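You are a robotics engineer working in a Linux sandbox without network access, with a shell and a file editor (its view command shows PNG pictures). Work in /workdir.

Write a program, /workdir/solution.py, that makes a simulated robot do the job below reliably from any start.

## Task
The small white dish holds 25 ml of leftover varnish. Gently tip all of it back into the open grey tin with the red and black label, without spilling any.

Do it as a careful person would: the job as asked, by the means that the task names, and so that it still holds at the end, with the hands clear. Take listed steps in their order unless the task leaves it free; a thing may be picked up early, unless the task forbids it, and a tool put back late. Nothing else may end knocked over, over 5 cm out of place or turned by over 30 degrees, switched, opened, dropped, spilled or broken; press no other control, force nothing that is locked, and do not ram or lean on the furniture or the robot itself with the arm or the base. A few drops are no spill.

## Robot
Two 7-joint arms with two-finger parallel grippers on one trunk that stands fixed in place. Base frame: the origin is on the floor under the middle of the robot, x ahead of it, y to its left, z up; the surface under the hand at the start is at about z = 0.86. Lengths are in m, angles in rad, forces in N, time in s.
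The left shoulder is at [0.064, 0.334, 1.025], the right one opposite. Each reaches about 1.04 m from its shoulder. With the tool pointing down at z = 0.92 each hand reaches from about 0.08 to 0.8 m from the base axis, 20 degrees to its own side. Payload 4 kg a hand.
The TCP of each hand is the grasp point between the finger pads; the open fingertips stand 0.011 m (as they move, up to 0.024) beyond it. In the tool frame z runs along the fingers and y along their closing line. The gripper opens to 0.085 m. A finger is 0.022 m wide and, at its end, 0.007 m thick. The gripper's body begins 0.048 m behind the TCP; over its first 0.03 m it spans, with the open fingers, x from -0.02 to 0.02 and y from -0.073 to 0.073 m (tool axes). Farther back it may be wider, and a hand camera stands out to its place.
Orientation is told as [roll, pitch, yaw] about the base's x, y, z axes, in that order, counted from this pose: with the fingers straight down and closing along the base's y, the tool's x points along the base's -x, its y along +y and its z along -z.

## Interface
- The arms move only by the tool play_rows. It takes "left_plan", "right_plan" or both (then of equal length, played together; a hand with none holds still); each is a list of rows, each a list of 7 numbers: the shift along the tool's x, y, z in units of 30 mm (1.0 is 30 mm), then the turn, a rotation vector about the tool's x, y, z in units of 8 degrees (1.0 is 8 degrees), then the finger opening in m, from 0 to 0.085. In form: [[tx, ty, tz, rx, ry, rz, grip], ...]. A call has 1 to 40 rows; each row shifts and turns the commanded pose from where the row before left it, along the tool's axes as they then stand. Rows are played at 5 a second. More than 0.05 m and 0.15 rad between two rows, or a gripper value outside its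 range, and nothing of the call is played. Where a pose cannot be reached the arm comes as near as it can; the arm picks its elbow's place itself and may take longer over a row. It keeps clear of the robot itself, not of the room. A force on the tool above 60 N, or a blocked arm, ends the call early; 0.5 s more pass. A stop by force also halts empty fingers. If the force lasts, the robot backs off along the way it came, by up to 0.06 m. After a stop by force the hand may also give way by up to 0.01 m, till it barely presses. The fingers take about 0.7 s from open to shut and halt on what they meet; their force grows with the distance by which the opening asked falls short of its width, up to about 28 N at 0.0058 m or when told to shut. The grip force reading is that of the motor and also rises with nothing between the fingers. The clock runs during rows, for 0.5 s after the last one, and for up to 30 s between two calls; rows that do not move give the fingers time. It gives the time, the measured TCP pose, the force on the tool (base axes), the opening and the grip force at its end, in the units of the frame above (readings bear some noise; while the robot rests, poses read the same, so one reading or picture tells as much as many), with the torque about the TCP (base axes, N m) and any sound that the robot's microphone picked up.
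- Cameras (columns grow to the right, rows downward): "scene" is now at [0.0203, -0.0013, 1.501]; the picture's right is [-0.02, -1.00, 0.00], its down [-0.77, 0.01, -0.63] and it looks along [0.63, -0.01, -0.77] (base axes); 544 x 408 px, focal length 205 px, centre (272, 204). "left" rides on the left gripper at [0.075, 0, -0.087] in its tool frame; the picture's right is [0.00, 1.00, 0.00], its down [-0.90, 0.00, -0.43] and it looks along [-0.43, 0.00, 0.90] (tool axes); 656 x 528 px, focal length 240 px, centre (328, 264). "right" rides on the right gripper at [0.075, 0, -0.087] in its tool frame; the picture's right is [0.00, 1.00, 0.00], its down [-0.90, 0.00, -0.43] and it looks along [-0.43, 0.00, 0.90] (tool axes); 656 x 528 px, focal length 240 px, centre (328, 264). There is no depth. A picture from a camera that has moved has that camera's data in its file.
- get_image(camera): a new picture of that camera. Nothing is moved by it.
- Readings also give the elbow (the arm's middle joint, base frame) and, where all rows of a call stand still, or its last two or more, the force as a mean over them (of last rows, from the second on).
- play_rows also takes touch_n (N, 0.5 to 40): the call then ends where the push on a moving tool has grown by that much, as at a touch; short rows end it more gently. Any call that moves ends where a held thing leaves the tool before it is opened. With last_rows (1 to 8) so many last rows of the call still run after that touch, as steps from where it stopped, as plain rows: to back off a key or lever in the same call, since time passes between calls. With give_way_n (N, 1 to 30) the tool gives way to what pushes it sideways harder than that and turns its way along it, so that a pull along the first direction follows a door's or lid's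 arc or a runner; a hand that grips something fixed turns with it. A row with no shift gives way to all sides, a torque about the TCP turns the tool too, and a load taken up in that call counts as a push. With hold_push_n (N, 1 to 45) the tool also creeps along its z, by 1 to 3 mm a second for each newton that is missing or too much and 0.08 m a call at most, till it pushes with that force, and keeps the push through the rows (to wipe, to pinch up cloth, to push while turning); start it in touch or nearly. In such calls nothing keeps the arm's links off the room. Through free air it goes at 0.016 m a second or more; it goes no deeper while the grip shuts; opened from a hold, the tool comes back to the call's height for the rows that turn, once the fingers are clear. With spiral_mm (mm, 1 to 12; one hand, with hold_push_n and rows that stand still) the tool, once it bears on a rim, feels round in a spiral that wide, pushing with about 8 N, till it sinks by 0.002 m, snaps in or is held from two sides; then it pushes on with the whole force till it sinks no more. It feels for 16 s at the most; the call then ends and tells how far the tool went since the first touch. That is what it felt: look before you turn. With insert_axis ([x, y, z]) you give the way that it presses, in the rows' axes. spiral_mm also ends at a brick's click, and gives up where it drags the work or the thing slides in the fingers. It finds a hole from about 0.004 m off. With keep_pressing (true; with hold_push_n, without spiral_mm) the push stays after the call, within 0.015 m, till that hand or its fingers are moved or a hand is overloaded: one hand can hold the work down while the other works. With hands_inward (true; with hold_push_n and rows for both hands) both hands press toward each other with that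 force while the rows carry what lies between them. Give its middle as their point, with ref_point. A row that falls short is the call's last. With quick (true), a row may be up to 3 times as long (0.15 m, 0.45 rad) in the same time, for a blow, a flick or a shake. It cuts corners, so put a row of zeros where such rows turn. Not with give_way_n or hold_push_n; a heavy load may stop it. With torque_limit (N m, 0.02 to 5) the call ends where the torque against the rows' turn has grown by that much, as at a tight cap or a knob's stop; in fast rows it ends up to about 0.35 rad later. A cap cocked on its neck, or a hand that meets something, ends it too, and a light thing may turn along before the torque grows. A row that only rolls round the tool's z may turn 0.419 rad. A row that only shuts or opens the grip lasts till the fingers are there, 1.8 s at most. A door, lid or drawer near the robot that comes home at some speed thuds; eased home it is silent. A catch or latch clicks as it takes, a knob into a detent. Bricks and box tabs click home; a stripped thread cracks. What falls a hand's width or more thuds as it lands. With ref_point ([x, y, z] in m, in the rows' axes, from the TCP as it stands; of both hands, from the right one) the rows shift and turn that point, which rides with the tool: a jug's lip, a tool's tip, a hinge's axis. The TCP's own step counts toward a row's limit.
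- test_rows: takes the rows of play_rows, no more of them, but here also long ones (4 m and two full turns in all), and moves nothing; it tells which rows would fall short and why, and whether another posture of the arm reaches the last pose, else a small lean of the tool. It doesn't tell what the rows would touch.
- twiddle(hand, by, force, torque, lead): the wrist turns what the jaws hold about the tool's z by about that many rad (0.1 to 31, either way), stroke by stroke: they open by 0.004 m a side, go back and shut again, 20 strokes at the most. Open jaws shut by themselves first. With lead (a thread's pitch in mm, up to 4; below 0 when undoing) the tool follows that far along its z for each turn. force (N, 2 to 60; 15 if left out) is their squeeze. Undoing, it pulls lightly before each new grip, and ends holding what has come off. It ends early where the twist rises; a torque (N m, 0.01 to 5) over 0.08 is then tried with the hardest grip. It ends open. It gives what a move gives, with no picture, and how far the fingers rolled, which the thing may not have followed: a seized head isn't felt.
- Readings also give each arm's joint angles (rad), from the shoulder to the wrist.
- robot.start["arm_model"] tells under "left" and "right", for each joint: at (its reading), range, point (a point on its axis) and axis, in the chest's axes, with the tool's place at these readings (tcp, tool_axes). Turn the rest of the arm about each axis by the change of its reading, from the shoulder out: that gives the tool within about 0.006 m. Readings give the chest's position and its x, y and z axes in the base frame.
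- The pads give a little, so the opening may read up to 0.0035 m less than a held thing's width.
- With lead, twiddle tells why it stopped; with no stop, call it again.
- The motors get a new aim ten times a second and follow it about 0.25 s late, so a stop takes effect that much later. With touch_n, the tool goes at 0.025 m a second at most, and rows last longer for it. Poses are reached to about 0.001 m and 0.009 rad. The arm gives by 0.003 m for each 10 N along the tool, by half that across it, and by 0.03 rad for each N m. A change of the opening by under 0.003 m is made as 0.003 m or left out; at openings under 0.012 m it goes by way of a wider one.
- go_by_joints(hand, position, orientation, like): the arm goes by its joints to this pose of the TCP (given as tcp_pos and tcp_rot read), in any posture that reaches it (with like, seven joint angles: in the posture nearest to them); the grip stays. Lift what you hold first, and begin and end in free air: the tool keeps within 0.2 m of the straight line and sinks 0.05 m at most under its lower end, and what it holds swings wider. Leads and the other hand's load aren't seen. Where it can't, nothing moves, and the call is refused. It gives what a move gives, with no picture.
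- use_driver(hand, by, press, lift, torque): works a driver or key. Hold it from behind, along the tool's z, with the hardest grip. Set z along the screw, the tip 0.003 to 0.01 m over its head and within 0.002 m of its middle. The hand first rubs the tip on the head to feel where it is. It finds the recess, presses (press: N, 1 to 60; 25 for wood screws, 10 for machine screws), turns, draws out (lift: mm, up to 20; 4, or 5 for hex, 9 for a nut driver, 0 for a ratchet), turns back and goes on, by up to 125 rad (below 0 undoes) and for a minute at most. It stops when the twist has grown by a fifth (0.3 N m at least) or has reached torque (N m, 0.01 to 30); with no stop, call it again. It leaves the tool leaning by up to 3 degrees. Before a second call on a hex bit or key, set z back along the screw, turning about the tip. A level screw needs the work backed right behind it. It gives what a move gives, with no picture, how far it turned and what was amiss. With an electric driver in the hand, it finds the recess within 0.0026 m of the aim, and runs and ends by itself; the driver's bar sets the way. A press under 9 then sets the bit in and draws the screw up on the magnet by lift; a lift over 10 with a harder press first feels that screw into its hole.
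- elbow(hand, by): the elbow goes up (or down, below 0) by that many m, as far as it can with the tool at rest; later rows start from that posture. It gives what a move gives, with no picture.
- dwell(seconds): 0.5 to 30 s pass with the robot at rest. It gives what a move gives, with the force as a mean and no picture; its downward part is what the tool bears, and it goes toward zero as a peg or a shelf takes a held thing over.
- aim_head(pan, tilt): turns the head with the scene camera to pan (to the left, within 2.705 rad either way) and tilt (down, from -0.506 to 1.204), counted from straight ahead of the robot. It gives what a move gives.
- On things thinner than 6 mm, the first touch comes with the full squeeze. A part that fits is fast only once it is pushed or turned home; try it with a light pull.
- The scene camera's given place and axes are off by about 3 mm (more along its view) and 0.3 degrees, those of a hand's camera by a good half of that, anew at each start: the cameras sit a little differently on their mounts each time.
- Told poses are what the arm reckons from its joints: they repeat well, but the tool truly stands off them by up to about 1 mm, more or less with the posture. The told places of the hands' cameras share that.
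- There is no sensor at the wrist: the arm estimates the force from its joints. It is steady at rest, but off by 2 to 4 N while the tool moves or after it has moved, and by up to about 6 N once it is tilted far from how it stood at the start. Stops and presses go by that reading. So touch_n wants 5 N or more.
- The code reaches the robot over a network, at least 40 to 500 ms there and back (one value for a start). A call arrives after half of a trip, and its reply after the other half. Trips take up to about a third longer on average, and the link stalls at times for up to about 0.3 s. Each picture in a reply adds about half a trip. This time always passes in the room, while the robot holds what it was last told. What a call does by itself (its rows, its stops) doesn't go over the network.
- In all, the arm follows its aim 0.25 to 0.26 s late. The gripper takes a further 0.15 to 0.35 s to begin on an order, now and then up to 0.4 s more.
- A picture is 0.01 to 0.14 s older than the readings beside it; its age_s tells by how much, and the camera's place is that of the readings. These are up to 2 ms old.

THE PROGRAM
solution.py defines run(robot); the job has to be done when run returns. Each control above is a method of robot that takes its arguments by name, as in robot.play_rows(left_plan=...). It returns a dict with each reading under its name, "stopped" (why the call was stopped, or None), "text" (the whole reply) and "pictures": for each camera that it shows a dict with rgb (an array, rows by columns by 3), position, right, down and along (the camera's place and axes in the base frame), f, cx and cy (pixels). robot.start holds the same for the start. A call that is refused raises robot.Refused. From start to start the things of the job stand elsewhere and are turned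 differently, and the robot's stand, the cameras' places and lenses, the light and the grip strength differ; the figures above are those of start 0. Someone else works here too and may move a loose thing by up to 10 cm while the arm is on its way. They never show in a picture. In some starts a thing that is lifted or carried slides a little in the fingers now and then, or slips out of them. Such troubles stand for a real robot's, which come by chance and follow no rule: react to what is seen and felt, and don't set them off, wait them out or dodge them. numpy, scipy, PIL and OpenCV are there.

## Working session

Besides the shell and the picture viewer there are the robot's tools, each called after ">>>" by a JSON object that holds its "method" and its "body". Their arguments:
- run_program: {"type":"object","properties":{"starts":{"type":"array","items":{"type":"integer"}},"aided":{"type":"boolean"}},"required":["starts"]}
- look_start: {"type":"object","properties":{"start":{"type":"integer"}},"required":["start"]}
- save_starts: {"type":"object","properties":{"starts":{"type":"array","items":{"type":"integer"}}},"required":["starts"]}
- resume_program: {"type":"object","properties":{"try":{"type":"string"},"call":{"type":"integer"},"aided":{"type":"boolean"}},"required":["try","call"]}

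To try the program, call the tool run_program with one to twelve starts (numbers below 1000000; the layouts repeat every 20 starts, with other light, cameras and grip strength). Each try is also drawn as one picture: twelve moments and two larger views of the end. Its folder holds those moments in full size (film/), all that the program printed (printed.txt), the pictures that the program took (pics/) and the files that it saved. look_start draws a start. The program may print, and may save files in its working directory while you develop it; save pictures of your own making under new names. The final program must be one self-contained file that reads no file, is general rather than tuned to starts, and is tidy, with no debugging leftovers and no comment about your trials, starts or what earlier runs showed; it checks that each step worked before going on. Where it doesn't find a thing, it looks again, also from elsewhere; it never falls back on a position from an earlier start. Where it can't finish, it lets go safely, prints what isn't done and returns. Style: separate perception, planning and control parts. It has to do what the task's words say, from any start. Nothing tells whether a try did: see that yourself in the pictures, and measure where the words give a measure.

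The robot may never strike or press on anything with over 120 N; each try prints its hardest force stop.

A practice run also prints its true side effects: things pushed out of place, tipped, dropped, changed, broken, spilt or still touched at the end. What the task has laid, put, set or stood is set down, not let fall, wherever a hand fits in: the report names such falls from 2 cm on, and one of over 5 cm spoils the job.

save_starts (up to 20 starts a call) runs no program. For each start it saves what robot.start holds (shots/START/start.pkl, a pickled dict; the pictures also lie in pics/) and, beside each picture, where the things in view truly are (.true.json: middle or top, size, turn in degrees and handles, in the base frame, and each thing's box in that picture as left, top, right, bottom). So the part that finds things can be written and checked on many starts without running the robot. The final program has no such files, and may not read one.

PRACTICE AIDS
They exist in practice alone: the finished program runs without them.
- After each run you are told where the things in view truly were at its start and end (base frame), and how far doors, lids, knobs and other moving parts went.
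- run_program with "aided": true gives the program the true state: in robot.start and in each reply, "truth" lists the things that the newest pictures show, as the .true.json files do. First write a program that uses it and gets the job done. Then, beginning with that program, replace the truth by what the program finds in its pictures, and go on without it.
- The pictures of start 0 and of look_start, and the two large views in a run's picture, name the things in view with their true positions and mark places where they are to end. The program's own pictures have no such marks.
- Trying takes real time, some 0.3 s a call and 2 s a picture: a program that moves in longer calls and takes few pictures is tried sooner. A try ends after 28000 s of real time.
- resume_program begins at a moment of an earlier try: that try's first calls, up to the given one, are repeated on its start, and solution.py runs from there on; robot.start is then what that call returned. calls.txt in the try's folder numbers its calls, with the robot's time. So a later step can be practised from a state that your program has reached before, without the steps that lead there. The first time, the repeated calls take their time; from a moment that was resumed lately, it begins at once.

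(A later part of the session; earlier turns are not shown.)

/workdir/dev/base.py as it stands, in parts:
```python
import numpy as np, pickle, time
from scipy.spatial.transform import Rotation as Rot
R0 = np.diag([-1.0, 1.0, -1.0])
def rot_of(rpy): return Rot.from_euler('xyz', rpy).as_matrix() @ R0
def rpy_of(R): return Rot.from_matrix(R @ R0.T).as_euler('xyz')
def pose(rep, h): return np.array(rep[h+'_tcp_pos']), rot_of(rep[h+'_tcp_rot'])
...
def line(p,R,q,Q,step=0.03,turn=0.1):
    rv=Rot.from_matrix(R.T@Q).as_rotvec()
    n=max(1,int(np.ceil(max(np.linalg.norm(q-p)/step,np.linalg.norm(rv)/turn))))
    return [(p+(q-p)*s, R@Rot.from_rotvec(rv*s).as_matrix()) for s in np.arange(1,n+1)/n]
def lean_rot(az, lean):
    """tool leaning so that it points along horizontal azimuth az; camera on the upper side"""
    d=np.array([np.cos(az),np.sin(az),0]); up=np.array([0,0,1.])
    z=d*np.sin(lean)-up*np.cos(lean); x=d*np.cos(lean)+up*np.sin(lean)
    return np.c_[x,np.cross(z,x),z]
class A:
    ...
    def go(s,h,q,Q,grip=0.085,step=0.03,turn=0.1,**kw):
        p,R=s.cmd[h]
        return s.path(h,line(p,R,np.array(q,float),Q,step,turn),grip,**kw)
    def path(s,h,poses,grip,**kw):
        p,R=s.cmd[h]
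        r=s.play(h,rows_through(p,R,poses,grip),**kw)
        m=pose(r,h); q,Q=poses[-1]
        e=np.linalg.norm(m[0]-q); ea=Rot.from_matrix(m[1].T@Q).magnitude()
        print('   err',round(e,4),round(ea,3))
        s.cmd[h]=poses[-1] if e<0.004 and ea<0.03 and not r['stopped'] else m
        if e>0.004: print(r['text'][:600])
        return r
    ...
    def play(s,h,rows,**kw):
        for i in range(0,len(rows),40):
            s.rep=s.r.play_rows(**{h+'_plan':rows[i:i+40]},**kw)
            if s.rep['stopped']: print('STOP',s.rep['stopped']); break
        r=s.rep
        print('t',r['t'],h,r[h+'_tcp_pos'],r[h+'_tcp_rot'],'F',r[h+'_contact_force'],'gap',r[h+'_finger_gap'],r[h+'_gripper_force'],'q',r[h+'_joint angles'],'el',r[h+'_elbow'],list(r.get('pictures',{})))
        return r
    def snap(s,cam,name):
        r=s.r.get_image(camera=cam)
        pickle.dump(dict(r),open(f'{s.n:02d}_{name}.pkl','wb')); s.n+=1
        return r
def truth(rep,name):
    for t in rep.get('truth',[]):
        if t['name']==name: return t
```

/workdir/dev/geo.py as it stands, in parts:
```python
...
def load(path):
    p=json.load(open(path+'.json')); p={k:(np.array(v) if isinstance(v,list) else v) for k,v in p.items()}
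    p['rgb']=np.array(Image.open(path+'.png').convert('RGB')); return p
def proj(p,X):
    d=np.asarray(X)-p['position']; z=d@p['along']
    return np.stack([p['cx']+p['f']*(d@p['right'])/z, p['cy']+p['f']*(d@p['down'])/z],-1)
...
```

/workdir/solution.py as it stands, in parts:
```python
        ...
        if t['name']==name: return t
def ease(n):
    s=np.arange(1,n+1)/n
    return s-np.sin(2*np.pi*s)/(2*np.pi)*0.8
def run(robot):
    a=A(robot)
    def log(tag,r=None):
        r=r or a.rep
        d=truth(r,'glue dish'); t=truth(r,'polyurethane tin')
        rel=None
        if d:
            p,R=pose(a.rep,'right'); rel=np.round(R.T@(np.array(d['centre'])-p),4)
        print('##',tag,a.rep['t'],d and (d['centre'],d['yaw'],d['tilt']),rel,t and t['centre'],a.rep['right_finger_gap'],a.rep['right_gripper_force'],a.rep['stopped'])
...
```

```bash
cd /workdir; grep '##' runs/004_start3/printed.txt | cut -c1-130; grep -B1 -A1 'STOP\|fall short\|reach' runs/004_start*/printed.txt | cut -c1-330; for s in 0 3 6; do grep -m1 'right_joint' runs/004_start$s/printed.txt; done; grep '^t ' runs/004_start3/printed.txt | sed -n 7,17p | cut -c1-170;  grep '##' runs/004_start0/printed.txt | sed -n 11,20p | cut -c1-130
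```

```text
## start 0.0 ([0.503, -0.131, 0.881], 35.0, 0) [-0.167   0.1858  0.3446] [0.357, -0.171, 0.926] 0.0853 0.1 None
## parked 3.2 ([0.503, -0.131, 0.881], 35.0, 0) [-0.1669  0.1852  0.345 ] [0.357, -0.171, 0.926] 0.0853 0.1 None
## s0 8.2 ([0.503, -0.131, 0.881], 35.0, 0) [-0.0335  0.1298  0.2984] [0.357, -0.171, 0.926] 0.0853 0.1 None
## s 9.5 ([0.503, -0.131, 0.881], 35.0, 0) [-0.0315  0.0591  0.2994] [0.357, -0.171, 0.926] 0.0853 0.1 None
## s 10.8 ([0.503, -0.131, 0.881], 35.0, 0) [-0.0316 -0.0113  0.299 ] [0.357, -0.171, 0.926] 0.0853 0.0 None
## s 12.1 ([0.503, -0.131, 0.881], 35.0, 0) [-0.0321 -0.0916  0.3001] [0.357, -0.171, 0.926] 0.0853 0.1 None
## s 13.4 ([0.503, -0.131, 0.881], 35.0, 0) [ 0.0375 -0.053   0.2993] [0.357, -0.171, 0.926] 0.0853 0.1 None
## s 14.9 ([0.503, -0.131, 0.881], 35.0, 0) [0.0378 0.0469 0.2996] [0.357, -0.171, 0.926] 0.0853 0.2 None
## high 18.6 ([0.503, -0.131, 0.881], 35.0, 0) [-0.1323 -0.0007  0.1457] [0.357, -0.171, 0.926] 0.0853 0.1 None
## pre 20.1 ([0.503, -0.131, 0.881], 35.0, 0) [-0.0521 -0.0009  0.0564] [0.357, -0.171, 0.926] 0.0853 0.1 None
## at 24.4 ([0.503, -0.131, 0.881], 35.0, 0) [-0.0129 -0.0014  0.0124] [0.357, -0.171, 0.926] 0.0853 0.1 stopped in row 7 (right h
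## grip 26.3 ([0.504, -0.131, 0.882], 34.0, 0) [-0.0121  0.0005  0.0117] [0.357, -0.171, 0.926] 0.066 36.6 None
## lift 27.3 ([0.503, -0.133, 0.887], 34.0, 1) [-0.0122  0.0003  0.0115] [0.357, -0.171, 0.926] 0.066 37.0 None
## lift 28.7 ([0.503, -0.132, 0.897], 34.0, 1) [-0.0115  0.0004  0.0122] [0.357, -0.171, 0.926] 0.066 36.5 None
## up 32.2 ([0.503, -0.134, 1.05], 33.0, 3) [-0.0164  0.0002  0.0175] [0.357, -0.171, 0.926] 0.066 36.4 None
## carry 35.2 ([0.485, -0.135, 1.051], 11.0, 11) [-0.016   0.0024  0.0163] [0.357, -0.171, 0.926] 0.0653 33.4 None
## carry 38.4 ([0.419, -0.137, 1.051], -53.0, 13) [-0.0166  0.0019  0.016 ] [0.357, -0.171, 0.926] 0.0647 31.9 None
## carry 43.3 ([0.353, -0.137, 1.052], -118.0, 16) [-0.0173  0.0025  0.0154] [0.357, -0.171, 0.926] 0.0645 30.2 None
## carry 46.7 ([0.332, -0.136, 1.052], -140.0, 18) [-0.0172  0.0035  0.0146] [0.357, -0.171, 0.926] 0.064 29.8 None
## over 46.7 ([0.332, -0.136, 1.052], -140.0, 18) [-0.0172  0.0035  0.0146] [0.357, -0.171, 0.926] 0.064 29.8 None
## p24 52.4 ([0.328, -0.128, 1.024], -134.0, 18) [-0.0184  0.0036  0.0145] [0.357, -0.171, 0.926] 0.064 29.9 None
## p48 56.3 ([0.329, -0.129, 1.037], -131.0, 38) [-0.0172  0.0028  0.0145] [0.357, -0.171, 0.926] 0.064 29.9 None
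## p72 60.2 ([0.332, -0.137, 1.045], -131.0, 61) [-0.0177  0.0035  0.0145] [0.357, -0.171, 0.926] 0.064 29.9 None
## p102 65.1 ([0.342, -0.153, 1.051], -136.0, 90) [-0.0172  0.0034  0.0149] [0.357, -0.171, 0.926] 0.064 29.8 None
## drain 69.7 ([0.342, -0.153, 1.051], -136.0, 90) [-0.017   0.0033  0.0148] [0.357, -0.171, 0.926] 0.064 29.7 None
## back 77.3 ([0.331, -0.134, 1.01], -140.0, 18) [-0.0174  0.0032  0.0133] [0.357, -0.171, 0.926] 0.064 29.7 None
runs/004_start0/printed.txt-   err 0.0015 0.006
runs/004_start0/printed.txt:every row is in reach
runs/004_start0/printed.txt-t 54.9 right [0.3359, -0.1363, 1.0439] [-0.002, 0.314, 2.089] F [0.7, 0.4, -1.0] gap 0.0664 26.7 q [-1.384, -0.321, -1.92, 1.735, 0.012, 1.302, -1.607] el [0.0208, -0.1958, 1.422] []
--
runs/004_start3/printed.txt-   err 0.0013 0.005
runs/004_start3/printed.txt:STOP stopped in row 7 (right hand): the force on the tool changed by as much as was asked; the commanded pose now lies on the row's line, as far along as the tool got
runs/004_start3/printed.txt-t 24.4 right [0.5038, -0.1292, 0.8988] [0.001, 0.726, -1.224] F [1.0, 0.9, 1.5] gap 0.0853 0.1 q [-0.237, 0.773, -0.417, 1.566, -0.469, 1.093, 2.089] el [0.342, -0.4039, 1.3279] []
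--
runs/004_start3/printed.txt-   err 0.0026 0.01
runs/004_start3/printed.txt:every row is in reach
runs/004_start3/printed.txt-t 52.4 right [0.3376, -0.1377, 1.0434] [-0.004, 0.306, 2.091] F [-1.2, -0.3, -1.0] gap 0.064 29.9 q [-1.377, -0.328, -1.89, 1.737, -0.007, 1.297, -1.578] el [0.0189, -0.1941, 1.4211] []
--
runs/004_start6/printed.txt-   err 0.0014 0.006
runs/004_start6/printed.txt:every row is in reach
runs/004_start6/printed.txt-t 49.7 right [0.3381, -0.0847, 1.0417] [-0.003, 0.314, 2.091] F [0.0, -0.8, 1.1] gap 0.0669 43.9 q [0.831, 0.25, -0.161, 1.637, 0.325, 1.408, -2.117] el [0.1329, -0.2579, 1.433] []
right_joint angles: [-0.124, 0.284, -0.438, 1.122, 0.12, 1.756, 2.869]
right_joint angles: [-0.127, 0.29, -0.452, 1.115, 0.131, 1.765, 2.862]
right_joint angles: [-0.133, 0.288, -0.447, 1.117, 0.124, 1.761, 2.869]
t 18.6 right [0.5032, -0.1309, 1.0778] [0.003, 0.737, -1.225] F [0.6, 0.3, 0.5] gap 0.0853 0.1 q [-0.251, 0.565, -0.447, 1.304, -0.489, 1.489, 1.848] el [0.274, -0.391, 1
t 20.1 right [0.5034, -0.1302, 0.9578] [0.005, 0.738, -1.22] F [0.4, 0.1, 0.8] gap 0.0853 0.1 q [-0.246, 0.689, -0.421, 1.508, -0.483, 1.222, 2.03] el [0.3161, -0.4, 1.35
t 21.0 right [0.5034, -0.1302, 0.9579] [0.005, 0.735, -1.22] F [0.5, 0.1, 0.5] gap 0.0853 0.1 q [-0.244, 0.688, -0.421, 1.508, -0.482, 1.22, 2.028] el [0.3151, -0.4, 1.35
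t 24.4 right [0.5038, -0.1292, 0.8988] [0.001, 0.726, -1.224] F [1.0, 0.9, 1.5] gap 0.0853 0.1 q [-0.237, 0.773, -0.417, 1.566, -0.469, 1.093, 2.089] el [0.342, -0.4039, 
t 26.3 right [0.5031, -0.1301, 0.8988] [0.003, 0.733, -1.222] F [1.2, 0.7, 0.7] gap 0.066 36.6 q [-0.243, 0.777, -0.421, 1.566, -0.471, 1.096, 2.096] el [0.343, -0.406, 1
t 27.3 right [0.5024, -0.132, 0.9037] [-0.007, 0.744, -1.229] F [1.1, -0.3, -1.1] gap 0.066 37.0 q [-0.253, 0.775, -0.424, 1.559, -0.473, 1.117, 2.093] el [0.342, -0.4089
t 28.7 right [0.5026, -0.1319, 0.9138] [-0.005, 0.744, -1.229] F [0.3, -0.9, -1.6] gap 0.066 36.5 q [-0.253, 0.759, -0.426, 1.55, -0.473, 1.136, 2.079] el [0.3369, -0.408
t 32.2 right [0.5028, -0.1339, 1.074] [-0.005, 0.744, -1.229] F [0.9, 0.3, -0.8] gap 0.066 36.4 q [-0.267, 0.574, -0.461, 1.307, -0.483, 1.487, 1.852] el [0.2772, -0.395,
t 35.2 right [0.4826, -0.1342, 1.0738] [0.0, 0.742, -1.59] F [0.7, -0.2, -1.4] gap 0.0653 33.4 q [-0.351, 0.349, -0.433, 1.649, -0.648, 1.194, 1.749] el [0.1901, -0.384, 
t 38.4 right [0.4198, -0.1348, 1.074] [-0.012, 0.731, -2.716] F [0.4, -0.9, -0.9] gap 0.0647 31.9 q [-0.567, -0.305, -0.805, 2.183, -0.677, 0.52, 0.618] el [-0.0539, -0.2
t 43.3 right [0.3566, -0.1369, 1.075] [-0.011, 0.724, 2.451] F [0.8, 0.2, -0.3] gap 0.0645 30.2 q [-0.984, -0.663, -1.454, 1.831, 0.014, 1.105, -1.234] el [-0.095, -0.116
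## at 25.9 ([0.499, -0.11, 0.881], 115.0, 0) [-0.0082  0.0018  0.0094] [0.357, -0.171, 0.926] 0.0852 0.2 None
## grip 27.8 ([0.497, -0.11, 0.881], 115.0, 0) [-0.0077 -0.0003  0.0102] [0.357, -0.171, 0.926] 0.0668 27.7 None
## lift 29.2 ([0.497, -0.11, 0.892], 115.0, 0) [-0.008  -0.0003  0.0097] [0.357, -0.171, 0.926] 0.0668 27.5 None
## lift 30.6 ([0.497, -0.11, 0.902], 115.0, 0) [-0.0081 -0.0006  0.01  ] [0.357, -0.171, 0.926] 0.0668 27.6 None
## up 34.2 ([0.498, -0.11, 1.061], 115.0, 0) [-0.0085  0.0001  0.0105] [0.357, -0.171, 0.926] 0.0668 27.2 None
## carry 37.6 ([0.478, -0.113, 1.061], 93.0, 0) [-0.008  -0.0009  0.0106] [0.357, -0.171, 0.926] 0.0668 27.6 None
## carry 40.6 ([0.417, -0.123, 1.061], 30.0, 0) [-0.0088 -0.0004  0.0098] [0.357, -0.171, 0.926] 0.0668 28.0 None
## carry 45.5 ([0.355, -0.132, 1.062], -35.0, 0) [-0.0086  0.0003  0.0095] [0.357, -0.171, 0.926] 0.0668 27.8 None
## carry 49.0 ([0.335, -0.134, 1.062], -58.0, 1) [-0.009 -0.     0.009] [0.357, -0.171, 0.926] 0.0664 26.6 None
## over 49.0 ([0.335, -0.134, 1.061], -58.0, 1) [-0.0097 -0.      0.0097] [0.357, -0.171, 0.926] 0.0664 26.6 None
```

```bash
cd /workdir; python3 - <<'EOF'
s=open('dev/base.py').read()
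s=s.replace("import numpy as np, pickle, time\n","import numpy as np, pickle, time\n_f=open('log.txt','w') if __name__!='base' else None\ndef print_(*a):\n    import builtins; builtins.print(*a,file=_f,flush=True)\n").replace("print('","print_('").replace("print(r[","print_(r[")
s+='''
def ease(n):
    s=np.arange(1,n+1)/n
    return s-np.sin(2*np.pi*s)/(2*np.pi)*0.8
def look_at(cam, target, up=np.array([0,0,1.])):
    al=np.array(target,float)-cam; al/=np.linalg.norm(al)
    right=np.cross(al,up); right/=np.linalg.norm(right); down=np.cross(al,right)
    C=np.c_[right,down,al]; Ct=np.array([[0,1,0],[-0.9026,0,-0.4305],[-0.4305,0,0.9026]]).T
    R=C@Ct.T
    return np.array(cam)-R@np.array([0.075,0,-0.087]), R
'''
open('dev/base.py','w').write(s)
EOF
cat dev/base.py > solution.py; cat >> solution.py <<'EOF'
def run(robot):
    a=A(robot)
    def log(tag,r=None):
        r=r or a.rep
        d=truth(r,'glue dish'); t=truth(r,'polyurethane tin')
        rel=None
        if d:
            p,R=pose(a.rep,'right'); rel=np.round(1000*R.T@(np.array(d['centre'])-p),1)
        print_('##',tag,a.rep['t'],d and (d['centre'],d['yaw'],d['tilt']),rel,t and t['centre'][:2],a.rep['right_finger_gap'],a.rep['right_gripper_force'],a.rep['stopped'])
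        return d,t
    log('start')
    a.go('left',[0.42,0.38,1.25],rot_of([0,0,0.7]))
    log('parked')
    a.rep=robot.go_by_joints(hand='right',position=[0.47,-0.26,1.18],orientation=[0,0,0],like=[-0.8,0.6,-1.4,1.2,0.5,1.7,2.6])
    a.cmd['right']=pose(a.rep,'right')
    log('s0',a.snap('right','s0'))
    for k,p in enumerate([(0.47,-0.19,1.18),(0.47,-0.12,1.18),(0.47,-0.04,1.18),(0.54,-0.08,1.18),(0.54,-0.18,1.18)]):
        a.go('right',p,R0); d,t=log('s',a.snap('right',f's{k+1}'))
    dish=np.array(d['centre']); dish[2]=0.897
    tin=np.array(t['centre']); tin[2]=0.986
    az=np.radians(125); lean=np.radians(33); azp=np.radians(-60)
    Q=lean_rot(az,lean)
    a.go('right',dish+[0,0,0.18],Q)
    d,t=log('high',a.snap('right','high')); dish[:2]=d['centre'][:2]
    a.go('right',dish+[0,0,0.06],Q)
    d,t=log('pre',a.snap('right','pre')); dish[:2]=d['centre'][:2]
    g=dish+Q[:,2]*0.008
    a.go('right',g+[0,0,0.06],Q)
    a.go('right',g,Q,step=0.01,touch_n=8)
    log('at',a.snap('right','at'))
    G=0.0
    r=a.play('right',[[0,0,0,0,0,0,G]]*1); log('grip')
    P=[(g+[0,0,0.19*s],Q) for s in ease(18)]
    for k in range(6):
        a.path('right',P[3*k:3*k+3],G); log('lift')
        if a.rep['right_finger_gap']<0.05: print('LOST'); a.snap('right','lost'); return
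    a.snap('right','up')
    d0=np.array([np.cos(az),np.sin(az),0]); dp=np.array([np.cos(azp),np.sin(azp),0])
    lip_t=Q.T@(dish+0.034*d0-g)
    def pp(th):
        R=lean_rot(azp,lean-th)
        h=0.027+0.025*max(0,np.cos(th))
        return tin-0.008*dp+[0,0,h]-R@lip_t, R
    p0=g+[0,0,0.19]; p1=pp(0)[0]; p1[2]=p0[2]
    P=[(p0+(p1-p0)*s**2,lean_rot(az+(azp-az)*s,lean)) for s in ease(48)]
    for k in range(8):
        a.path('right',P[6*k:6*k+6],G); log('carry')
        if a.rep['right_finger_gap']<0.05: print('LOST'); a.snap('right','lost'); return
    d,t=log('over',a.snap('right','over')); tin[:2]=t['centre'][:2]
    a.go('right',*pp(0),grip=G,step=0.008)
    t0=0
    for t1 in (24,48,72,102):
        a.path('right',[pp(np.radians(t)) for t in np.arange(t0+1.5,t1+0.1,1.5)],G)
        log(f'p{t1}',a.snap('right',f'p{t1}'))
        t0=t1
    a.rep=robot.dwell(seconds=4)
    log('drain',a.snap('right','drain'))
    a.path('right',[pp(np.radians(t)) for t in np.arange(t0-3,-0.1,-3)],G)
    log('back',a.snap('right','back'))
    a.go('right',*P[-1],grip=G,step=0.02)
    a.path('right',P[::-1][1:],G); log('carry')
    a.go('right',g+[0,0,0.03],Q,grip=G,step=0.02); log('down')
    a.go('right',g+[0,0,-0.002],Q,grip=G,step=0.003,touch_n=6); log('touch')
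    a.play('right',[[0,0,0,0,0,0,0.085]]); log('open')
    a.go('right',g+[0,0,0.15],Q,step=0.02)
    log('end',a.snap('right','end'))
    if abs(robot.start['left_tcp_pos'][0]-0.4593)<0.001:
        a.go('right',[0.5,-0.1,1.2],R0)
        a.go('left',*look_at(np.array([0.47,0.17,1.36]),[0.47,-0.1,1.25])); a.snap('left','side')
        a.go('right',[0.5,-0.1,1.2],rot_of([0,0,-1.57])); a.snap('left','front')
EOF
```

```text
(no output)
```

>>> {"method": "run_program", "body": {"starts": [3,12,25,47], "aided": true}}

```text
start 3: the program ran to its end; ended at 109 s after 63 calls; force stops 0; side effects: none; picture: runs/005_start3/film.png
truly, at the start (base frame, m): glue dish middle [0.503, -0.131, 0.881], turned 35.0 degrees; polyurethane tin middle [0.357, -0.171, 0.926], turned -137.0 degrees; sander switch middle [0.307, -0.079, 0.999], slid to -0.004 (shut -0.004, open 0.004); speed dial middle [0.238, 0.003, 1.012], turned to 100.0 degrees (shut 0.0, open 200.0); beer caddy middle [0.392, 0.206, 0.942], turned 32.0 degrees; clamp trigger middle [0.401, -0.413, 0.948], turned to -0.0 degrees (shut 0.0, open 22.0); green-jawed bar clamp middle [0.345, -0.456, 0.904], turned 70.0 degrees; clamp trigger middle [0.313, -0.429, 0.942], turned to -0.0 degrees (shut 0.0, open 22.0); clamp release lever middle [0.435, -0.406, 0.948], turned to -0.0 degrees (shut 0.0, open 14.0); block plane middle [0.3, -0.347, 0.926], turned 33.0 degrees; clamp release lever middle [0.346, -0.432, 0.931], turned to -0.0 degrees (shut 0.0, open 14.0); sliding jaw middle [0.439, -0.443, 0.953], slid to -0.0 (shut -0.04, open 0.15); orbital sander middle [0.255, -0.019, 0.951], turned 128.0 degrees; black-jawed bar clamp middle [0.4, -0.433, 0.915], turned 60.0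 degrees; cardboard box lid middle [0.307, -0.35, 0.904], turned to -0.0 degrees (shut 0.0, open 150.0); clamp trigger middle [0.46, -0.373, 0.925], turned to -0.0 degrees (shut 0.0, open 22.0)
truly, at the end (base frame, m): glue dish middle [0.509, -0.131, 0.881], turned 21.0 degrees; polyurethane tin middle [0.357, -0.171, 0.926], turned -137.0 degrees; glue cap middle [0.447, 0.522, 1.097], turned 28.0 degrees; sander switch middle [0.307, -0.079, 0.999], slid to -0.004 (shut -0.004, open 0.004); black-jawed bar clamp middle [0.491, -0.381, 0.945], turned 79.0 degrees; bottle cap middle [0.706, 0.402, 1.09], turned -23.0 degrees; bottle cap middle [0.717, 0.335, 1.09], turned -70.0 degrees; green-jawed bar clamp middle [0.554, -0.359, 0.913], turned 68.0 degrees; speed dial middle [0.238, 0.003, 1.012], turned to 100.0 degrees (shut 0.0, open 200.0); wood shaving middle [0.418, -0.074, 0.871], turned 120.0 degrees; wood glue bottle middle [0.447, 0.522, 0.974], turned 28.0 degrees; mains adapter middle [0.632, -0.147, 0.88], turned 82.0 degrees; black-jawed bar clamp middle [0.502, -0.358, 0.895], turned 79.0 degrees; wood shaving middle [0.519, 0.004, 0.869], turned -130.0 degrees; orbital sander middle [0.255, -0.019, 0.951], turned 128.0 degrees; wood shaving middle [0.553, 0.002, 0.871], turned 175.0 degrees
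truly, parts that move: sander switch slides from -4 (shut) to 4 (open) mm: -4 at the start, -4 to -4 on the way, -4 at the end; speed dial turns from 0 (shut) to 200 (open) degrees: 100 at the start, 100 to 100 on the way, 100 at the end; clamp trigger turns from 0 (shut) to 22 (open) degrees: -0 at the start, -0 to -0 on the way, -0 at the end; clamp trigger turns from 0 (shut) to 22 (open) degrees: -0 at the start, -0 to -0 on the way, -0 at the end; clamp release lever turns from 0 (shut) to 14 (open) degrees: -0 at the start, -0 to -0 on the way, -0 at the end; clamp release lever turns from 0 (shut) to 14 (open) degrees: -0 at the start, -0 to -0 on the way, -0 at the end; sliding jaw slides from -40 (shut) to 150 (open) mm: -0 at the start, -0 to -0 on the way, 0 at the end; cardboard box lid turns from 0 (shut) to 150 (open) degrees: -0 at the start, -0 to -0 on the way, -0 at the end

start 12: the program ran to its end; ended at 122 s after 58 calls; force stops 0; side effects: none; picture: runs/005_start12/film.png
truly, at the start (base frame, m): glue dish middle [0.576, -0.076, 0.881], turned -76.0 degrees; polyurethane tin middle [0.407, -0.171, 0.926], turned -137.0 degrees; speed dial middle [0.288, 0.003, 1.012], turned to 100.0 degrees (shut 0.0, open 200.0); sander switch middle [0.357, -0.08, 0.999], slid to -0.004 (shut -0.004, open 0.004); orbital sander middle [0.305, -0.019, 0.951], turned 128.0 degrees; beer caddy middle [0.442, 0.206, 0.942], turned 32.0 degrees; dust box middle [0.259, 0.04, 0.912], turned 128.0 degrees; block plane middle [0.35, -0.347, 0.926], turned 33.0 degrees; green-jawed bar clamp middle [0.395, -0.456, 0.904], turned 70.0 degrees; cardboard box lid middle [0.357, -0.35, 0.904], turned to -0.0 degrees (shut 0.0,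 open 150.0); sanding pad middle [0.325, -0.045, 0.872], turned to 0.0 degrees (shut 0.0, open 360.0); clamp trigger middle [0.363, -0.429, 0.942], turned to -0.0 degrees (shut 0.0, open 22.0); plywood work board middle [0.474, 0.05, 0.863], turned 90.0 degrees; black-jawed bar clamp middle [0.45, -0.433, 0.915], turned 60.0 degrees; clamp trigger middle [0.451, -0.413, 0.948], turned to -0.0 degrees (shut 0.0, open 22.0); claw hammer middle [0.396, -0.299, 0.872], turned 4.0 degrees
truly, at the end (base frame, m): glue dish middle [0.574, -0.08, 0.881], turned -79.0 degrees; polyurethane tin middle [0.407, -0.171, 0.926], turned -137.0 degrees; wood shaving middle [0.569, 0.003, 0.869], turned -130.0 degrees; wood shaving middle [0.603, 0.002, 0.871], turned 175.0 degrees; wood shaving middle [0.468, -0.075, 0.871], turned 120.0 degrees; wood shaving middle [0.666, -0.068, 0.863], turned -20.0 degrees; mains adapter middle [0.682, -0.147, 0.88], turned 82.0 degrees; sander switch middle [0.357, -0.08, 0.999], slid to -0.004 (shut -0.004, open 0.004); green-jawed bar clamp middle [0.604, -0.359, 0.913], turned 68.0 degrees; black-jawed bar clamp middle [0.541, -0.381, 0.945], turned 79.0 degrees; black-jawed bar clamp middle [0.552, -0.359, 0.895], turned 79.0 degrees; plywood work board middle [0.474, 0.05, 0.863], turned 90.0 degrees; spring clamp handle middle [0.68, -0.211, 0.869], turned to -0.0 degrees (shut 0.0, open 34.0); barrel plug middle [0.747, -0.104, 0.864], turned 100.0 degrees; spring clamp middle [0.698, -0.234, 0.869], turned -146.0 degrees; polyurethane tin lid middle [0.73, 0.05, 0.863], turned 90.0 degrees
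truly, parts that move: speed dial turns from 0 (shut) to 200 (open) degrees: 100 at the start, 100 to 100 on the way, 100 at the end; sander switch slides from -4 (shut) to 4 (open) mm: -4 at the start, -4 to -4 on the way, -4 at the end; cardboard box lid turns from 0 (shut) to 150 (open) degrees: -0 at the start, -0 to -0 on the way, -0 at the end; sanding pad turns from 0 (shut) to 360 (open) degrees: 0 at the start, 0 to 0 on the way, 0 at the end; clamp trigger turns from 0 (shut) to 22 (open) degrees: -0 at the start, -0 to -0 on the way, -0 at the end; clamp trigger turns from 0 (shut) to 22 (open) degrees: -0 at the start, -0 to -0 on the way, -0 at the end; clamp release lever turns from 0 (shut) to 14 (open) degrees: -0 at the start, -0 to -0 on the way, -0 at the end; clamp trigger turns from 0 (shut) to 22 (open) degrees: -0 at the start, -0 to -0 on the way, -0 at the end

start 25: the program ran to its end; ended at 102 s after 58 calls; force stops 0; side effects: none; picture: runs/005_start25/film.png
truly, at the start (base frame, m): glue dish middle [0.491, -0.013, 0.881], turned 67.0 degrees; polyurethane tin middle [0.357, -0.121, 0.926], turned -137.0 degrees; speed dial middle [0.238, 0.053, 1.012], turned to 100.0 degrees (shut 0.0, open 200.0); sander switch middle [0.307, -0.029, 0.999], slid to -0.004 (shut -0.004, open 0.004); beer caddy middle [0.392, 0.256, 0.942], turned 32.0 degrees; orbital sander middle [0.255, 0.031, 0.951], turned 128.0 degrees; green-jawed bar clamp middle [0.345, -0.406, 0.904], turned 70.0 degrees; block plane middle [0.3, -0.297, 0.926], turned 33.0 degrees; clamp trigger middle [0.401, -0.363, 0.948], turned to -0.0 degrees (shut 0.0, open 22.0); cardboard box lid middle [0.307, -0.3, 0.904], turned to -0.0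 degrees (shut 0.0, open 150.0); clamp trigger middle [0.313, -0.379, 0.942], turned to -0.0 degrees (shut 0.0, open 22.0); black-jawed bar clamp middle [0.4, -0.383, 0.915], turned 60.0 degrees; clamp release lever middle [0.435, -0.356, 0.948], turned to -0.0 degrees (shut 0.0, open 14.0); clamp release lever middle [0.346, -0.382, 0.931], turned to -0.0 degrees (shut 0.0, open 14.0); black-jawed bar clamp middle [0.491, -0.331, 0.945], turned 79.0 degrees; dust box middle [0.209, 0.09, 0.912], turned 128.0 degrees
truly, at the end (base frame, m): glue dish middle [0.492, -0.013, 0.881], turned 67.0 degrees; polyurethane tin middle [0.357, -0.121, 0.926], turned -137.0 degrees; wood shaving middle [0.418, -0.024, 0.871], turned 120.0 degrees; wood shaving middle [0.519, 0.054, 0.869], turned -130.0 degrees; sander switch middle [0.307, -0.029, 0.999], slid to -0.004 (shut -0.004, open 0.004); wood shaving middle [0.553, 0.052, 0.871], turned 175.0 degrees; wood shaving middle [0.616, -0.018, 0.863], turned -20.0 degrees; mains adapter middle [0.632, -0.097, 0.88], turned 82.0 degrees; plywood work board middle [0.424, 0.1, 0.863], turned 90.0 degrees; orbital sander middle [0.255, 0.031, 0.951], turned 128.0 degrees; black-jawed bar clamp middle [0.491, -0.331, 0.945], turned 79.0 degrees; black-jawed bar clamp middle [0.502, -0.308, 0.895], turned 79.0 degrees; green-jawed bar clamp middle [0.554, -0.309, 0.913], turned 68.0 degrees; speed dial middle [0.238, 0.053, 1.012], turned to 100.0 degrees (shut 0.0, open 200.0); beer caddy middle [0.392, 0.256, 0.942], turned 32.0 degrees; spring clamp handle middle [0.63, -0.161, 0.869], turned to -0.0 degrees (shut 0.0, open 34.0)
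truly, parts that move: speed dial turns from 0 (shut) to 200 (open) degrees: 100 at the start, 100 to 100 on the way, 100 at the end; sander switch slides from -4 (shut) to 4 (open) mm: -4 at the start, -4 to -4 on the way, -4 at the end; clamp trigger turns from 0 (shut) to 22 (open) degrees: -0 at the start, -0 to -0 on the way, -0 at the end; cardboard box lid turns from 0 (shut) to 150 (open) degrees: -0 at the start, -0 to -0 on the way, -0 at the end; clamp trigger turns from 0 (shut) to 22 (open) degrees: -0 at the start, -0 to -0 on the way, -0 at the end; clamp release lever turns from 0 (shut) to 14 (open) degrees: -0 at the start, -0 to -0 on the way, -0 at the end; clamp release lever turns from 0 (shut) to 14 (open) degrees: -0 at the start, -0 to -0 on the way, -0 at the end; clamp trigger turns from 0 (shut) to 22 (open) degrees: -0 at the start, -0 to -0 on the way, -0 at the end

start 47: the program ran to its end; ended at 113 s after 58 calls; force stops 0; side effects: none; picture: runs/005_start47/film.png
truly, at the start (base frame, m): glue dish middle [0.515, -0.025, 0.881], turned -13.0 degrees; polyurethane tin middle [0.357, -0.121, 0.926], turned -137.0 degrees; speed dial middle [0.238, 0.053, 1.012], turned to 100.0 degrees (shut 0.0, open 200.0); sander switch middle [0.307, -0.029, 0.999], slid to -0.004 (shut -0.004, open 0.004); clamp trigger middle [0.401, -0.363, 0.948], turned to -0.0 degrees (shut 0.0, open 22.0); clamp release lever middle [0.435, -0.356, 0.948], turned to -0.0 degrees (shut 0.0, open 14.0); green-jawed bar clamp middle [0.345, -0.406, 0.904], turned 70.0 degrees; clamp trigger middle [0.313, -0.379, 0.942], turned to -0.0 degrees (shut 0.0, open 22.0); sliding jaw middle [0.439, -0.393, 0.953], slid to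 -0.0 (shut -0.04, open 0.15); orbital sander middle [0.255, 0.031, 0.951], turned 128.0 degrees; black-jawed bar clamp middle [0.4, -0.383, 0.915], turned 60.0 degrees; clamp release lever middle [0.346, -0.382, 0.931], turned to -0.0 degrees (shut 0.0, open 14.0); beer caddy middle [0.392, 0.256, 0.942], turned 32.0 degrees; block plane middle [0.3, -0.297, 0.926], turned 33.0 degrees; clamp trigger middle [0.46, -0.323, 0.925], turned to -0.0 degrees (shut 0.0, open 22.0); cardboard box lid middle [0.307, -0.3, 0.904], turned to -0.0 degrees (shut 0.0, open 150.0)
truly, at the end (base frame, m): glue dish middle [0.515, -0.026, 0.881], turned -13.0 degrees; polyurethane tin middle [0.357, -0.121, 0.926], turned -137.0 degrees; wood shaving middle [0.519, 0.054, 0.869], turned -130.0 degrees; wood shaving middle [0.553, 0.052, 0.871], turned 175.0 degrees; wood shaving middle [0.418, -0.024, 0.871], turned 120.0 degrees; wood shaving middle [0.616, -0.018, 0.863], turned -20.0 degrees; mains adapter middle [0.632, -0.097, 0.88], turned 82.0 degrees; sander switch middle [0.307, -0.029, 0.999], slid to -0.004 (shut -0.004, open 0.004); black-jawed bar clamp middle [0.491, -0.331, 0.945], turned 79.0 degrees; green-jawed bar clamp middle [0.554, -0.309, 0.913], turned 68.0 degrees; black-jawed bar clamp middle [0.502, -0.308, 0.895], turned 79.0 degrees; plywood work board middle [0.424, 0.1, 0.863], turned 90.0 degrees; glue cap middle [0.447, 0.572, 1.097], turned 28.0 degrees; spring clamp handle middle [0.63, -0.161, 0.869], turned to -0.0 degrees (shut 0.0, open 34.0); barrel plug middle [0.697, -0.054, 0.864], turned 100.0 degrees; orbital sander middle [0.255, 0.031, 0.951], turned 128.0 degrees
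truly, parts that move: speed dial turns from 0 (shut) to 200 (open) degrees: 100 at the start, 100 to 100 on the way, 100 at the end; sander switch slides from -4 (shut) to 4 (open) mm: -4 at the start, -4 to -4 on the way, -4 at the end; clamp trigger turns from 0 (shut) to 22 (open) degrees: -0 at the start, -0 to -0 on the way, -0 at the end; clamp release lever turns from 0 (shut) to 14 (open) degrees: -0 at the start, -0 to -0 on the way, -0 at the end; clamp trigger turns from 0 (shut) to 22 (open) degrees: -0 at the start, -0 to -0 on the way, -0 at the end; sliding jaw slides from -40 (shut) to 150 (open) mm: -0 at the start, -0 to -0 on the way, -0 at the end; clamp release lever turns from 0 (shut) to 14 (open) degrees: -0 at the start, -0 to -0 on the way, -0 at the end; clamp trigger turns from 0 (shut) to 22 (open) degrees: -0 at the start, -0 to -0 on the way, -0 at the end
```

```bash
cd /workdir; grep '##' runs/005_start3/log.txt | sed -n '11,40p' | cut -c4-100; for s in 12 25 47; do echo; grep '##' runs/005_start$s/log.txt | sed -n '12p;18p;22p;26p;31p;35p' | cut -c4-100; done; for s in 3 12 25; do grep -B2 '## \(grip\|over\|p102\)' runs/005_start$s/log.txt | grep -o 'q \[.*\] \['; done
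python3 - <<'EOF'
import pickle,glob
from PIL import Image
W=Image.new('RGB',(1312,528))
for k,f in enumerate(sorted(glob.glob('runs/005_start3/*side.pkl')+glob.glob('runs/005_start3/*front.pkl'))):
    p=pickle.load(open(f,'rb'))['pictures']['left']; W.paste(Image.fromarray(p['rgb']),(656*k,0))
W.save('pics/a.png')
EOF
```

```text
at 25.3 ([0.503, -0.131, 0.881], 35.0, 0) [-9.  -0.3  4.8] [0.357, -0.171] 0.0853 0.2 None
grip 27.3 ([0.504, -0.13, 0.881], 35.0, 0) [-9.2  1.   5.6] [0.357, -0.171] 0.0671 36.9 None
lift 28.5 ([0.504, -0.13, 0.892], 35.0, 0) [-8.5  0.9  5. ] [0.357, -0.171] 0.0671 36.4 None
lift 29.7 ([0.503, -0.13, 0.924], 35.0, 0) [-8.4  0.3  5.3] [0.357, -0.171] 0.0671 36.8 None
lift 30.8 ([0.504, -0.131, 0.977], 35.0, 0) [-8.7  0.6  5. ] [0.357, -0.171] 0.0671 36.9 None
lift 32.0 ([0.503, -0.13, 1.03], 35.0, 0) [-8.1  0.6  5.1] [0.357, -0.171] 0.0671 37.0 None
lift 33.1 ([0.503, -0.13, 1.061], 35.0, 0) [-8.8  1.   5.1] [0.357, -0.171] 0.0671 37.2 None
lift 34.3 ([0.503, -0.13, 1.071], 35.0, 0) [-8.5  0.4  5.8] [0.357, -0.171] 0.0671 36.9 None
carry 36.2 ([0.504, -0.132, 1.071], 19.0, 4) [-9.7  0.9  4.8] [0.357, -0.171] 0.0663 33.9 None
carry 38.0 ([0.5, -0.134, 1.072], 3.0, 4) [-10.2   0.6   3.8] [0.357, -0.171] 0.0663 33.7 None
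carry 39.8 ([0.485, -0.134, 1.071], -27.0, 4) [-10.3  -0.8   4.3] [0.357, -0.171] 0.0663 33.5 Non
carry 41.6 ([0.454, -0.133, 1.072], -67.0, 5) [-10.8  -0.9   3.8] [0.357, -0.171] 0.0663 33.1 Non
carry 43.5 ([0.41, -0.132, 1.071], -109.0, 4) [-11.5  -0.4   3.3] [0.357, -0.171] 0.066 32.2 None
carry 45.2 ([0.369, -0.13, 1.072], -139.0, 6) [-12.1   0.2   2. ] [0.357, -0.171] 0.0655 31.0 Non
carry 47.4 ([0.343, -0.131, 1.072], -155.0, 6) [-11.9   1.    2. ] [0.357, -0.171] 0.0655 30.9 No
carry 49.2 ([0.333, -0.131, 1.071], -162.0, 6) [-12.3   1.2   2.8] [0.357, -0.171] 0.0655 31.5 No
over 49.2 ([0.333, -0.131, 1.071], -162.0, 6) [-12.3   1.2   2.8] [0.357, -0.171] 0.0655 31.5 Non
p24 55.2 ([0.332, -0.128, 1.037], -160.0, 21) [-12.2   0.7   3. ] [0.357, -0.171] 0.0655 30.7 Non
p48 59.1 ([0.334, -0.132, 1.048], -155.0, 44) [-12.3   0.5   2.7] [0.357, -0.171] 0.0655 30.8 Non
p72 63.0 ([0.339, -0.141, 1.051], -150.0, 68) [-11.3   0.5   3. ] [0.357, -0.171] 0.0655 31.3 Non
p102 67.8 ([0.348, -0.157, 1.052], -144.0, 98) [-11.7   1.3   4. ] [0.357, -0.171] 0.0655 31.3 No
drain 72.5 ([0.348, -0.157, 1.052], -144.0, 98) [-11.7   1.3   3.9] [0.357, -0.171] 0.0655 31.5 N
back 80.0 ([0.332, -0.131, 1.023], -163.0, 11) [-11.9   1.8   1.4] [0.357, -0.171] 0.0653 35.9 No
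carry 91.9 ([0.506, -0.131, 1.073], 21.0, 11) [-9.9  2.2  1.9] [0.357, -0.171] 0.0653 36.1 None
down 94.3 ([0.508, -0.131, 0.912], 22.0, 11) [-10.1   3.1   2.4] [0.357, -0.171] 0.0653 36.0 None
touch 97.2 ([0.508, -0.131, 0.886], 22.0, 11) [-9.7  3.   2.1] [0.357, -0.171] 0.0647 36.2 stoppe
open 98.6 ([0.509, -0.131, 0.881], 21.0, 0) [-12.9   3.9   6. ] [0.357, -0.171] 0.0853 0.0 None
end 100.8 ([0.509, -0.131, 0.881], 21.0, 0) [-93.1   5.5 128.9] [0.357, -0.171] 0.0853 0.0 None

grip 33.7 ([0.576, -0.076, 0.881], -76.0, 0) [-9.6 -1.   5.2] [0.407, -0.171] 0.0668 35.6 None
lift 42.8 ([0.577, -0.076, 1.071], -77.0, 0) [-9.6  0.2  5.7] [0.407, -0.171] 0.0668 34.9 None
carry 52.1 ([0.524, -0.092, 1.072], -169.0, 1) [-8.6  1.   4.9] [0.407, -0.171] 0.0668 34.9 None
carry 60.8 ([0.387, -0.132, 1.072], 95.0, 3) [-9.2 -1.2  4. ] [0.407, -0.171] 0.0659 32.1 None
p102 82.8 ([0.401, -0.157, 1.05], 5.0, 101) [-8.8 -1.3  3. ] [0.407, -0.171] 0.0659 32.4 None
down 113.0 ([0.575, -0.079, 0.913], -80.0, 12) [-9.7 -2.9  1.2] [0.407, -0.171] 0.0645 28.4 None

grip 26.4 ([0.492, -0.012, 0.882], 67.0, 0) [-9.1  0.3  5.1] [0.357, -0.121] 0.0668 32.6 None
lift 33.7 ([0.491, -0.013, 1.072], 67.0, 0) [-9.1  0.   5.4] [0.357, -0.121] 0.0668 33.1 None
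carry 41.7 ([0.447, -0.031, 1.072], -25.0, 0) [-9.  -0.5  5.2] [0.357, -0.121] 0.0668 32.7 None
carry 49.1 ([0.336, -0.083, 1.071], -118.0, 0) [-9.3  0.1  5.4] [0.357, -0.121] 0.0668 33.1 None
p102 67.8 ([0.348, -0.105, 1.051], -158.0, 102) [-10.    0.3   6.4] [0.357, -0.121] 0.0668 33.1 N
down 94.8 ([0.492, -0.013, 0.91], 67.0, 0) [-9.9  0.2  5.8] [0.357, -0.121] 0.0668 32.6 None

grip 31.9 ([0.515, -0.024, 0.882], -13.0, 0) [-8.6  0.1  5.6] [0.357, -0.121] 0.0672 27.9 None
lift 40.3 ([0.515, -0.025, 1.071], -13.0, 0) [-8.5 -0.1  5.6] [0.357, -0.121] 0.0672 27.6 None
carry 48.7 ([0.465, -0.041, 1.07], -106.0, 0) [-10.   -0.5   5.8] [0.357, -0.121] 0.0672 27.8 Non
carry 56.8 ([0.335, -0.084, 1.069], 162.0, 0) [-10.9   0.5   5.7] [0.357, -0.121] 0.0672 27.1 Non
p102 77.0 ([0.348, -0.104, 1.052], -137.0, 102) [-11.9  -0.1   6.9] [0.357, -0.121] 0.0672 28.0 N
down 105.5 ([0.515, -0.025, 0.91], -13.0, 0) [-9.2 -0.2  6.1] [0.357, -0.121] 0.0672 27.5 None
q [-0.3, 0.906, -0.805, 1.424, 0.058, 1.178, 1.829] el [0.3719, -0.4341, 1.2882] [
q [-2.927, -0.665, -2.449, 1.787, -0.873, 2.051, -0.279] el [0.3131, -0.258, 1.3542] [
q [-0.131, 1.066, -0.826, 1.052, 0.136, 1.342, 1.738] el [0.4219, -0.3851, 1.232] [
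q [-0.117, 0.658, 0.087, 1.632, -0.853, 1.829, -0.602] el [0.3149, -0.3649, 1.3569] [
q [-0.073, 0.935, -0.812, 1.363, 0.052, 1.094, 1.648] el [0.3949, -0.362, 1.278] [
q [-0.016, 0.555, 0.096, 1.834, -0.909, 1.712, -0.572] el [0.2819, -0.339, 1.382] [
```

View /workdir/pics/a.png

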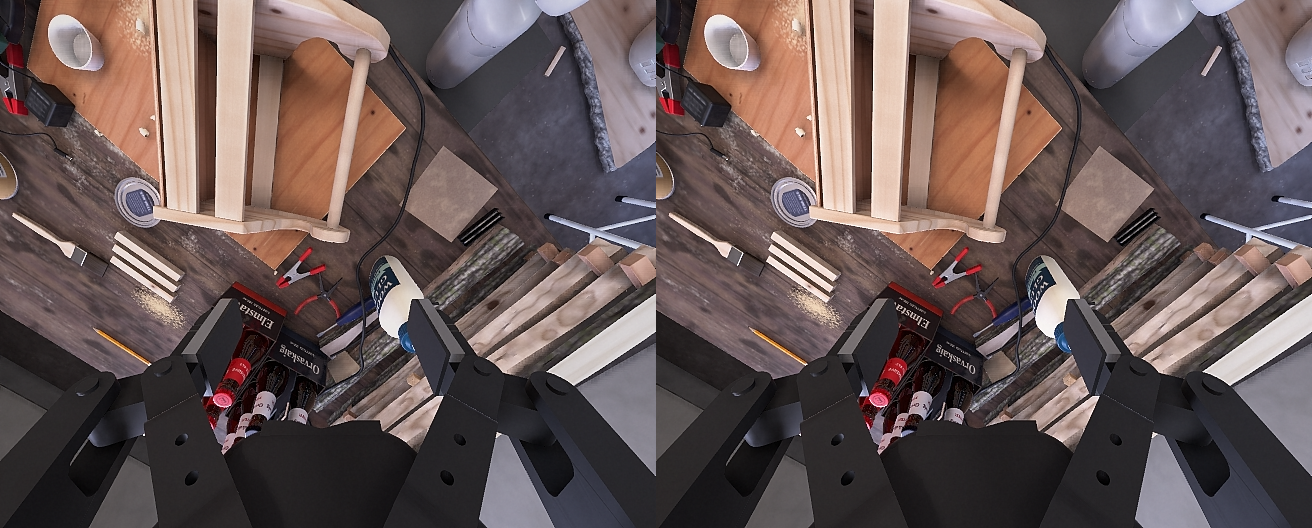

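```bash
cd /workdir; cp solution.py dev/aided_v2.py; cat dev/base.py > solution.py; cat >> solution.py <<'EOF'
def run(robot):
    a=A(robot)
    a.go('left',[0.42,0.38,1.25],rot_of([0,0,0.7]))
    a.go('right',[0.45,-0.2,1.15],R0)
    p,R=look_at(np.array([0.42,0.1,1.27]),[0.42,-0.2,1.27])
    r=robot.go_by_joints(hand='left',position=list(p),orientation=list(rpy_of(R)))
    def snap(n):
        r=a.snap('left',n); pickle.dump((r['pictures']['left'],pose(a.rep,'right')),open(n+'_hand.pkl','wb'))
    snap('side')
    a.go('right',[0.45,-0.2,1.15],rot_of([0,0,-1.5708])); snap('front')
EOF
```

```text
(no output)
```

>>> {"method": "run_program", "body": {"starts": [3]}}

```text
start 3: the program crashed; ended at 6 s after 3 calls; force stops 0; side effects: none; picture: runs/006_start3/film.png
truly, at the start (base frame, m): glue dish middle [0.503, -0.131, 0.881], turned 35.0 degrees; polyurethane tin middle [0.357, -0.171, 0.926], turned -137.0 degrees; sander switch middle [0.307, -0.079, 0.999], slid to -0.004 (shut -0.004, open 0.004); speed dial middle [0.238, 0.003, 1.012], turned to 100.0 degrees (shut 0.0, open 200.0); beer caddy middle [0.392, 0.206, 0.942], turned 32.0 degrees; clamp trigger middle [0.401, -0.413, 0.948], turned to -0.0 degrees (shut 0.0, open 22.0); green-jawed bar clamp middle [0.345, -0.456, 0.904], turned 70.0 degrees; clamp trigger middle [0.313, -0.429, 0.942], turned to -0.0 degrees (shut 0.0, open 22.0); clamp release lever middle [0.435, -0.406, 0.948], turned to -0.0 degrees (shut 0.0, open 14.0); block plane middle [0.3, -0.347, 0.926], turned 33.0 degrees; clamp release lever middle [0.346, -0.432, 0.931], turned to -0.0 degrees (shut 0.0, open 14.0); sliding jaw middle [0.439, -0.443, 0.953], slid to -0.0 (shut -0.04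, open 0.15); orbital sander middle [0.255, -0.019, 0.951], turned 128.0 degrees; black-jawed bar clamp middle [0.4, -0.433, 0.915], turned 60.0 degrees; cardboard box lid middle [0.307, -0.35, 0.904], turned to -0.0 degrees (shut 0.0, open 150.0); clamp trigger middle [0.46, -0.373, 0.925], turned to -0.0 degrees (shut 0.0, open 22.0)
truly, at the end (base frame, m): glue dish middle [0.503, -0.131, 0.881], turned 35.0 degrees; polyurethane tin middle [0.357, -0.171, 0.926], turned -137.0 degrees; black-jawed bar clamp middle [0.491, -0.381, 0.945], turned 79.0 degrees; sander switch middle [0.307, -0.079, 0.999], slid to -0.004 (shut -0.004, open 0.004); black-jawed bar clamp middle [0.4, -0.433, 0.915], turned 60.0 degrees; black-jawed bar clamp middle [0.502, -0.358, 0.895], turned 79.0 degrees; green-jawed bar clamp middle [0.554, -0.359, 0.913], turned 68.0 degrees; green-jawed bar clamp middle [0.345, -0.456, 0.904], turned 70.0 degrees; clamp trigger middle [0.46, -0.373, 0.925], turned to -0.0 degrees (shut 0.0, open 22.0); clamp release lever middle [0.435, -0.406, 0.948], turned to -0.0 degrees (shut 0.0, open 14.0); clamp release lever middle [0.495, -0.373, 0.92], turned to -0.0 degrees (shut 0.0, open 14.0); clamp trigger middle [0.401, -0.413, 0.948], turned to -0.0 degrees (shut 0.0, open 22.0); claw hammer middle [0.346, -0.299, 0.872], turned 4.0 degrees; wood shaving middle [0.418, -0.074, 0.871], turned 120.0 degrees; sliding jaw middle [0.439, -0.443, 0.953], slid to -0.0 (shut -0.04, open 0.15); sliding jaw middle [0.491, -0.41, 0.919], slid to 0.0 (shut -0.04, open 0.15)
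truly, parts that move: sander switch slides from -4 (shut) to 4 (open) mm: -4 at the start, -4 to -4 on the way, -4 at the end; speed dial turns from 0 (shut) to 200 (open) degrees: 100 at the start, 100 to 100 on the way, 100 at the end; clamp trigger turns from 0 (shut) to 22 (open) degrees: -0 at the start, -0 to -0 on the way, -0 at the end; clamp trigger turns from 0 (shut) to 22 (open) degrees: -0 at the start, -0 to -0 on the way, -0 at the end; clamp release lever turns from 0 (shut) to 14 (open) degrees: -0 at the start, -0 to -0 on the way, -0 at the end; clamp release lever turns from 0 (shut) to 14 (open) degrees: -0 at the start, -0 to -0 on the way, -0 at the end; sliding jaw slides from -40 (shut) to 150 (open) mm: -0 at the start, -0 to -0 on the way, 0 at the end; cardboard box lid turns from 0 (shut) to 150 (open) degrees: -0 at the start, -0 to -0 on the way, -0 at the end
Traceback (most recent call last):
  File "solution.py", line 71, in run
    r=robot.go_by_joints(hand='left',position=list(p),orientation=list(rpy_of(R)))
Refused: it found no way there; nothing moved
```

```bash
cd /workdir; python3 - <<'EOF'
import pickle,glob,sys,cv2,numpy as np
sys.path.insert(0,'dev'); from geo import *
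out=[]
for n,ax in (('side',0),('front',1)):
    p,(t,R)=pickle.load(open(f'runs/006_start3/{n}_hand.pkl','rb'))
    res=0.0006; u=(np.arange(440)-220)*res; w=-0.39+np.arange(720)*res
    off=0.0 if ax==0 else 0.06
    X=t+u[None,:,None]*R[:,ax]+w[:,None,None]*R[:,2]+off*R[:,0]
    uv=proj(p,X).astype(np.float32)-0.5
    im=cv2.remap(p['rgb'],uv[...,0],uv[...,1],cv2.INTER_CUBIC)
    im=(255*(im/255.)**0.6).astype(np.uint8)
    for a in np.arange(-0.35,0.01,0.05):
        y=int((a+0.39)/res); cv2.line(im,(0,y),(439,y),(0,255,0),1); cv2.putText(im,'%.2f'%a,(0,y-2),0,0.4,(255,255,0))
    for a in np.arange(-0.1,0.11,0.05):
        x=int(a/res+220); cv2.line(im,(x,0),(x,719),(0,255,0),1); cv2.putText(im,'%.2f'%a,(x+2,12),0,0.4,(255,255,0))
    out.append(im)
Image.fromarray(np.hstack(out)).save('pics/a.png')
EOF
```

```text
Traceback (most recent call last):
  File "<stdin>", line 5, in <module>
FileNotFoundError: [Errno 2] No such file or directory: 'runs/006_start3/side_hand.pkl'
```

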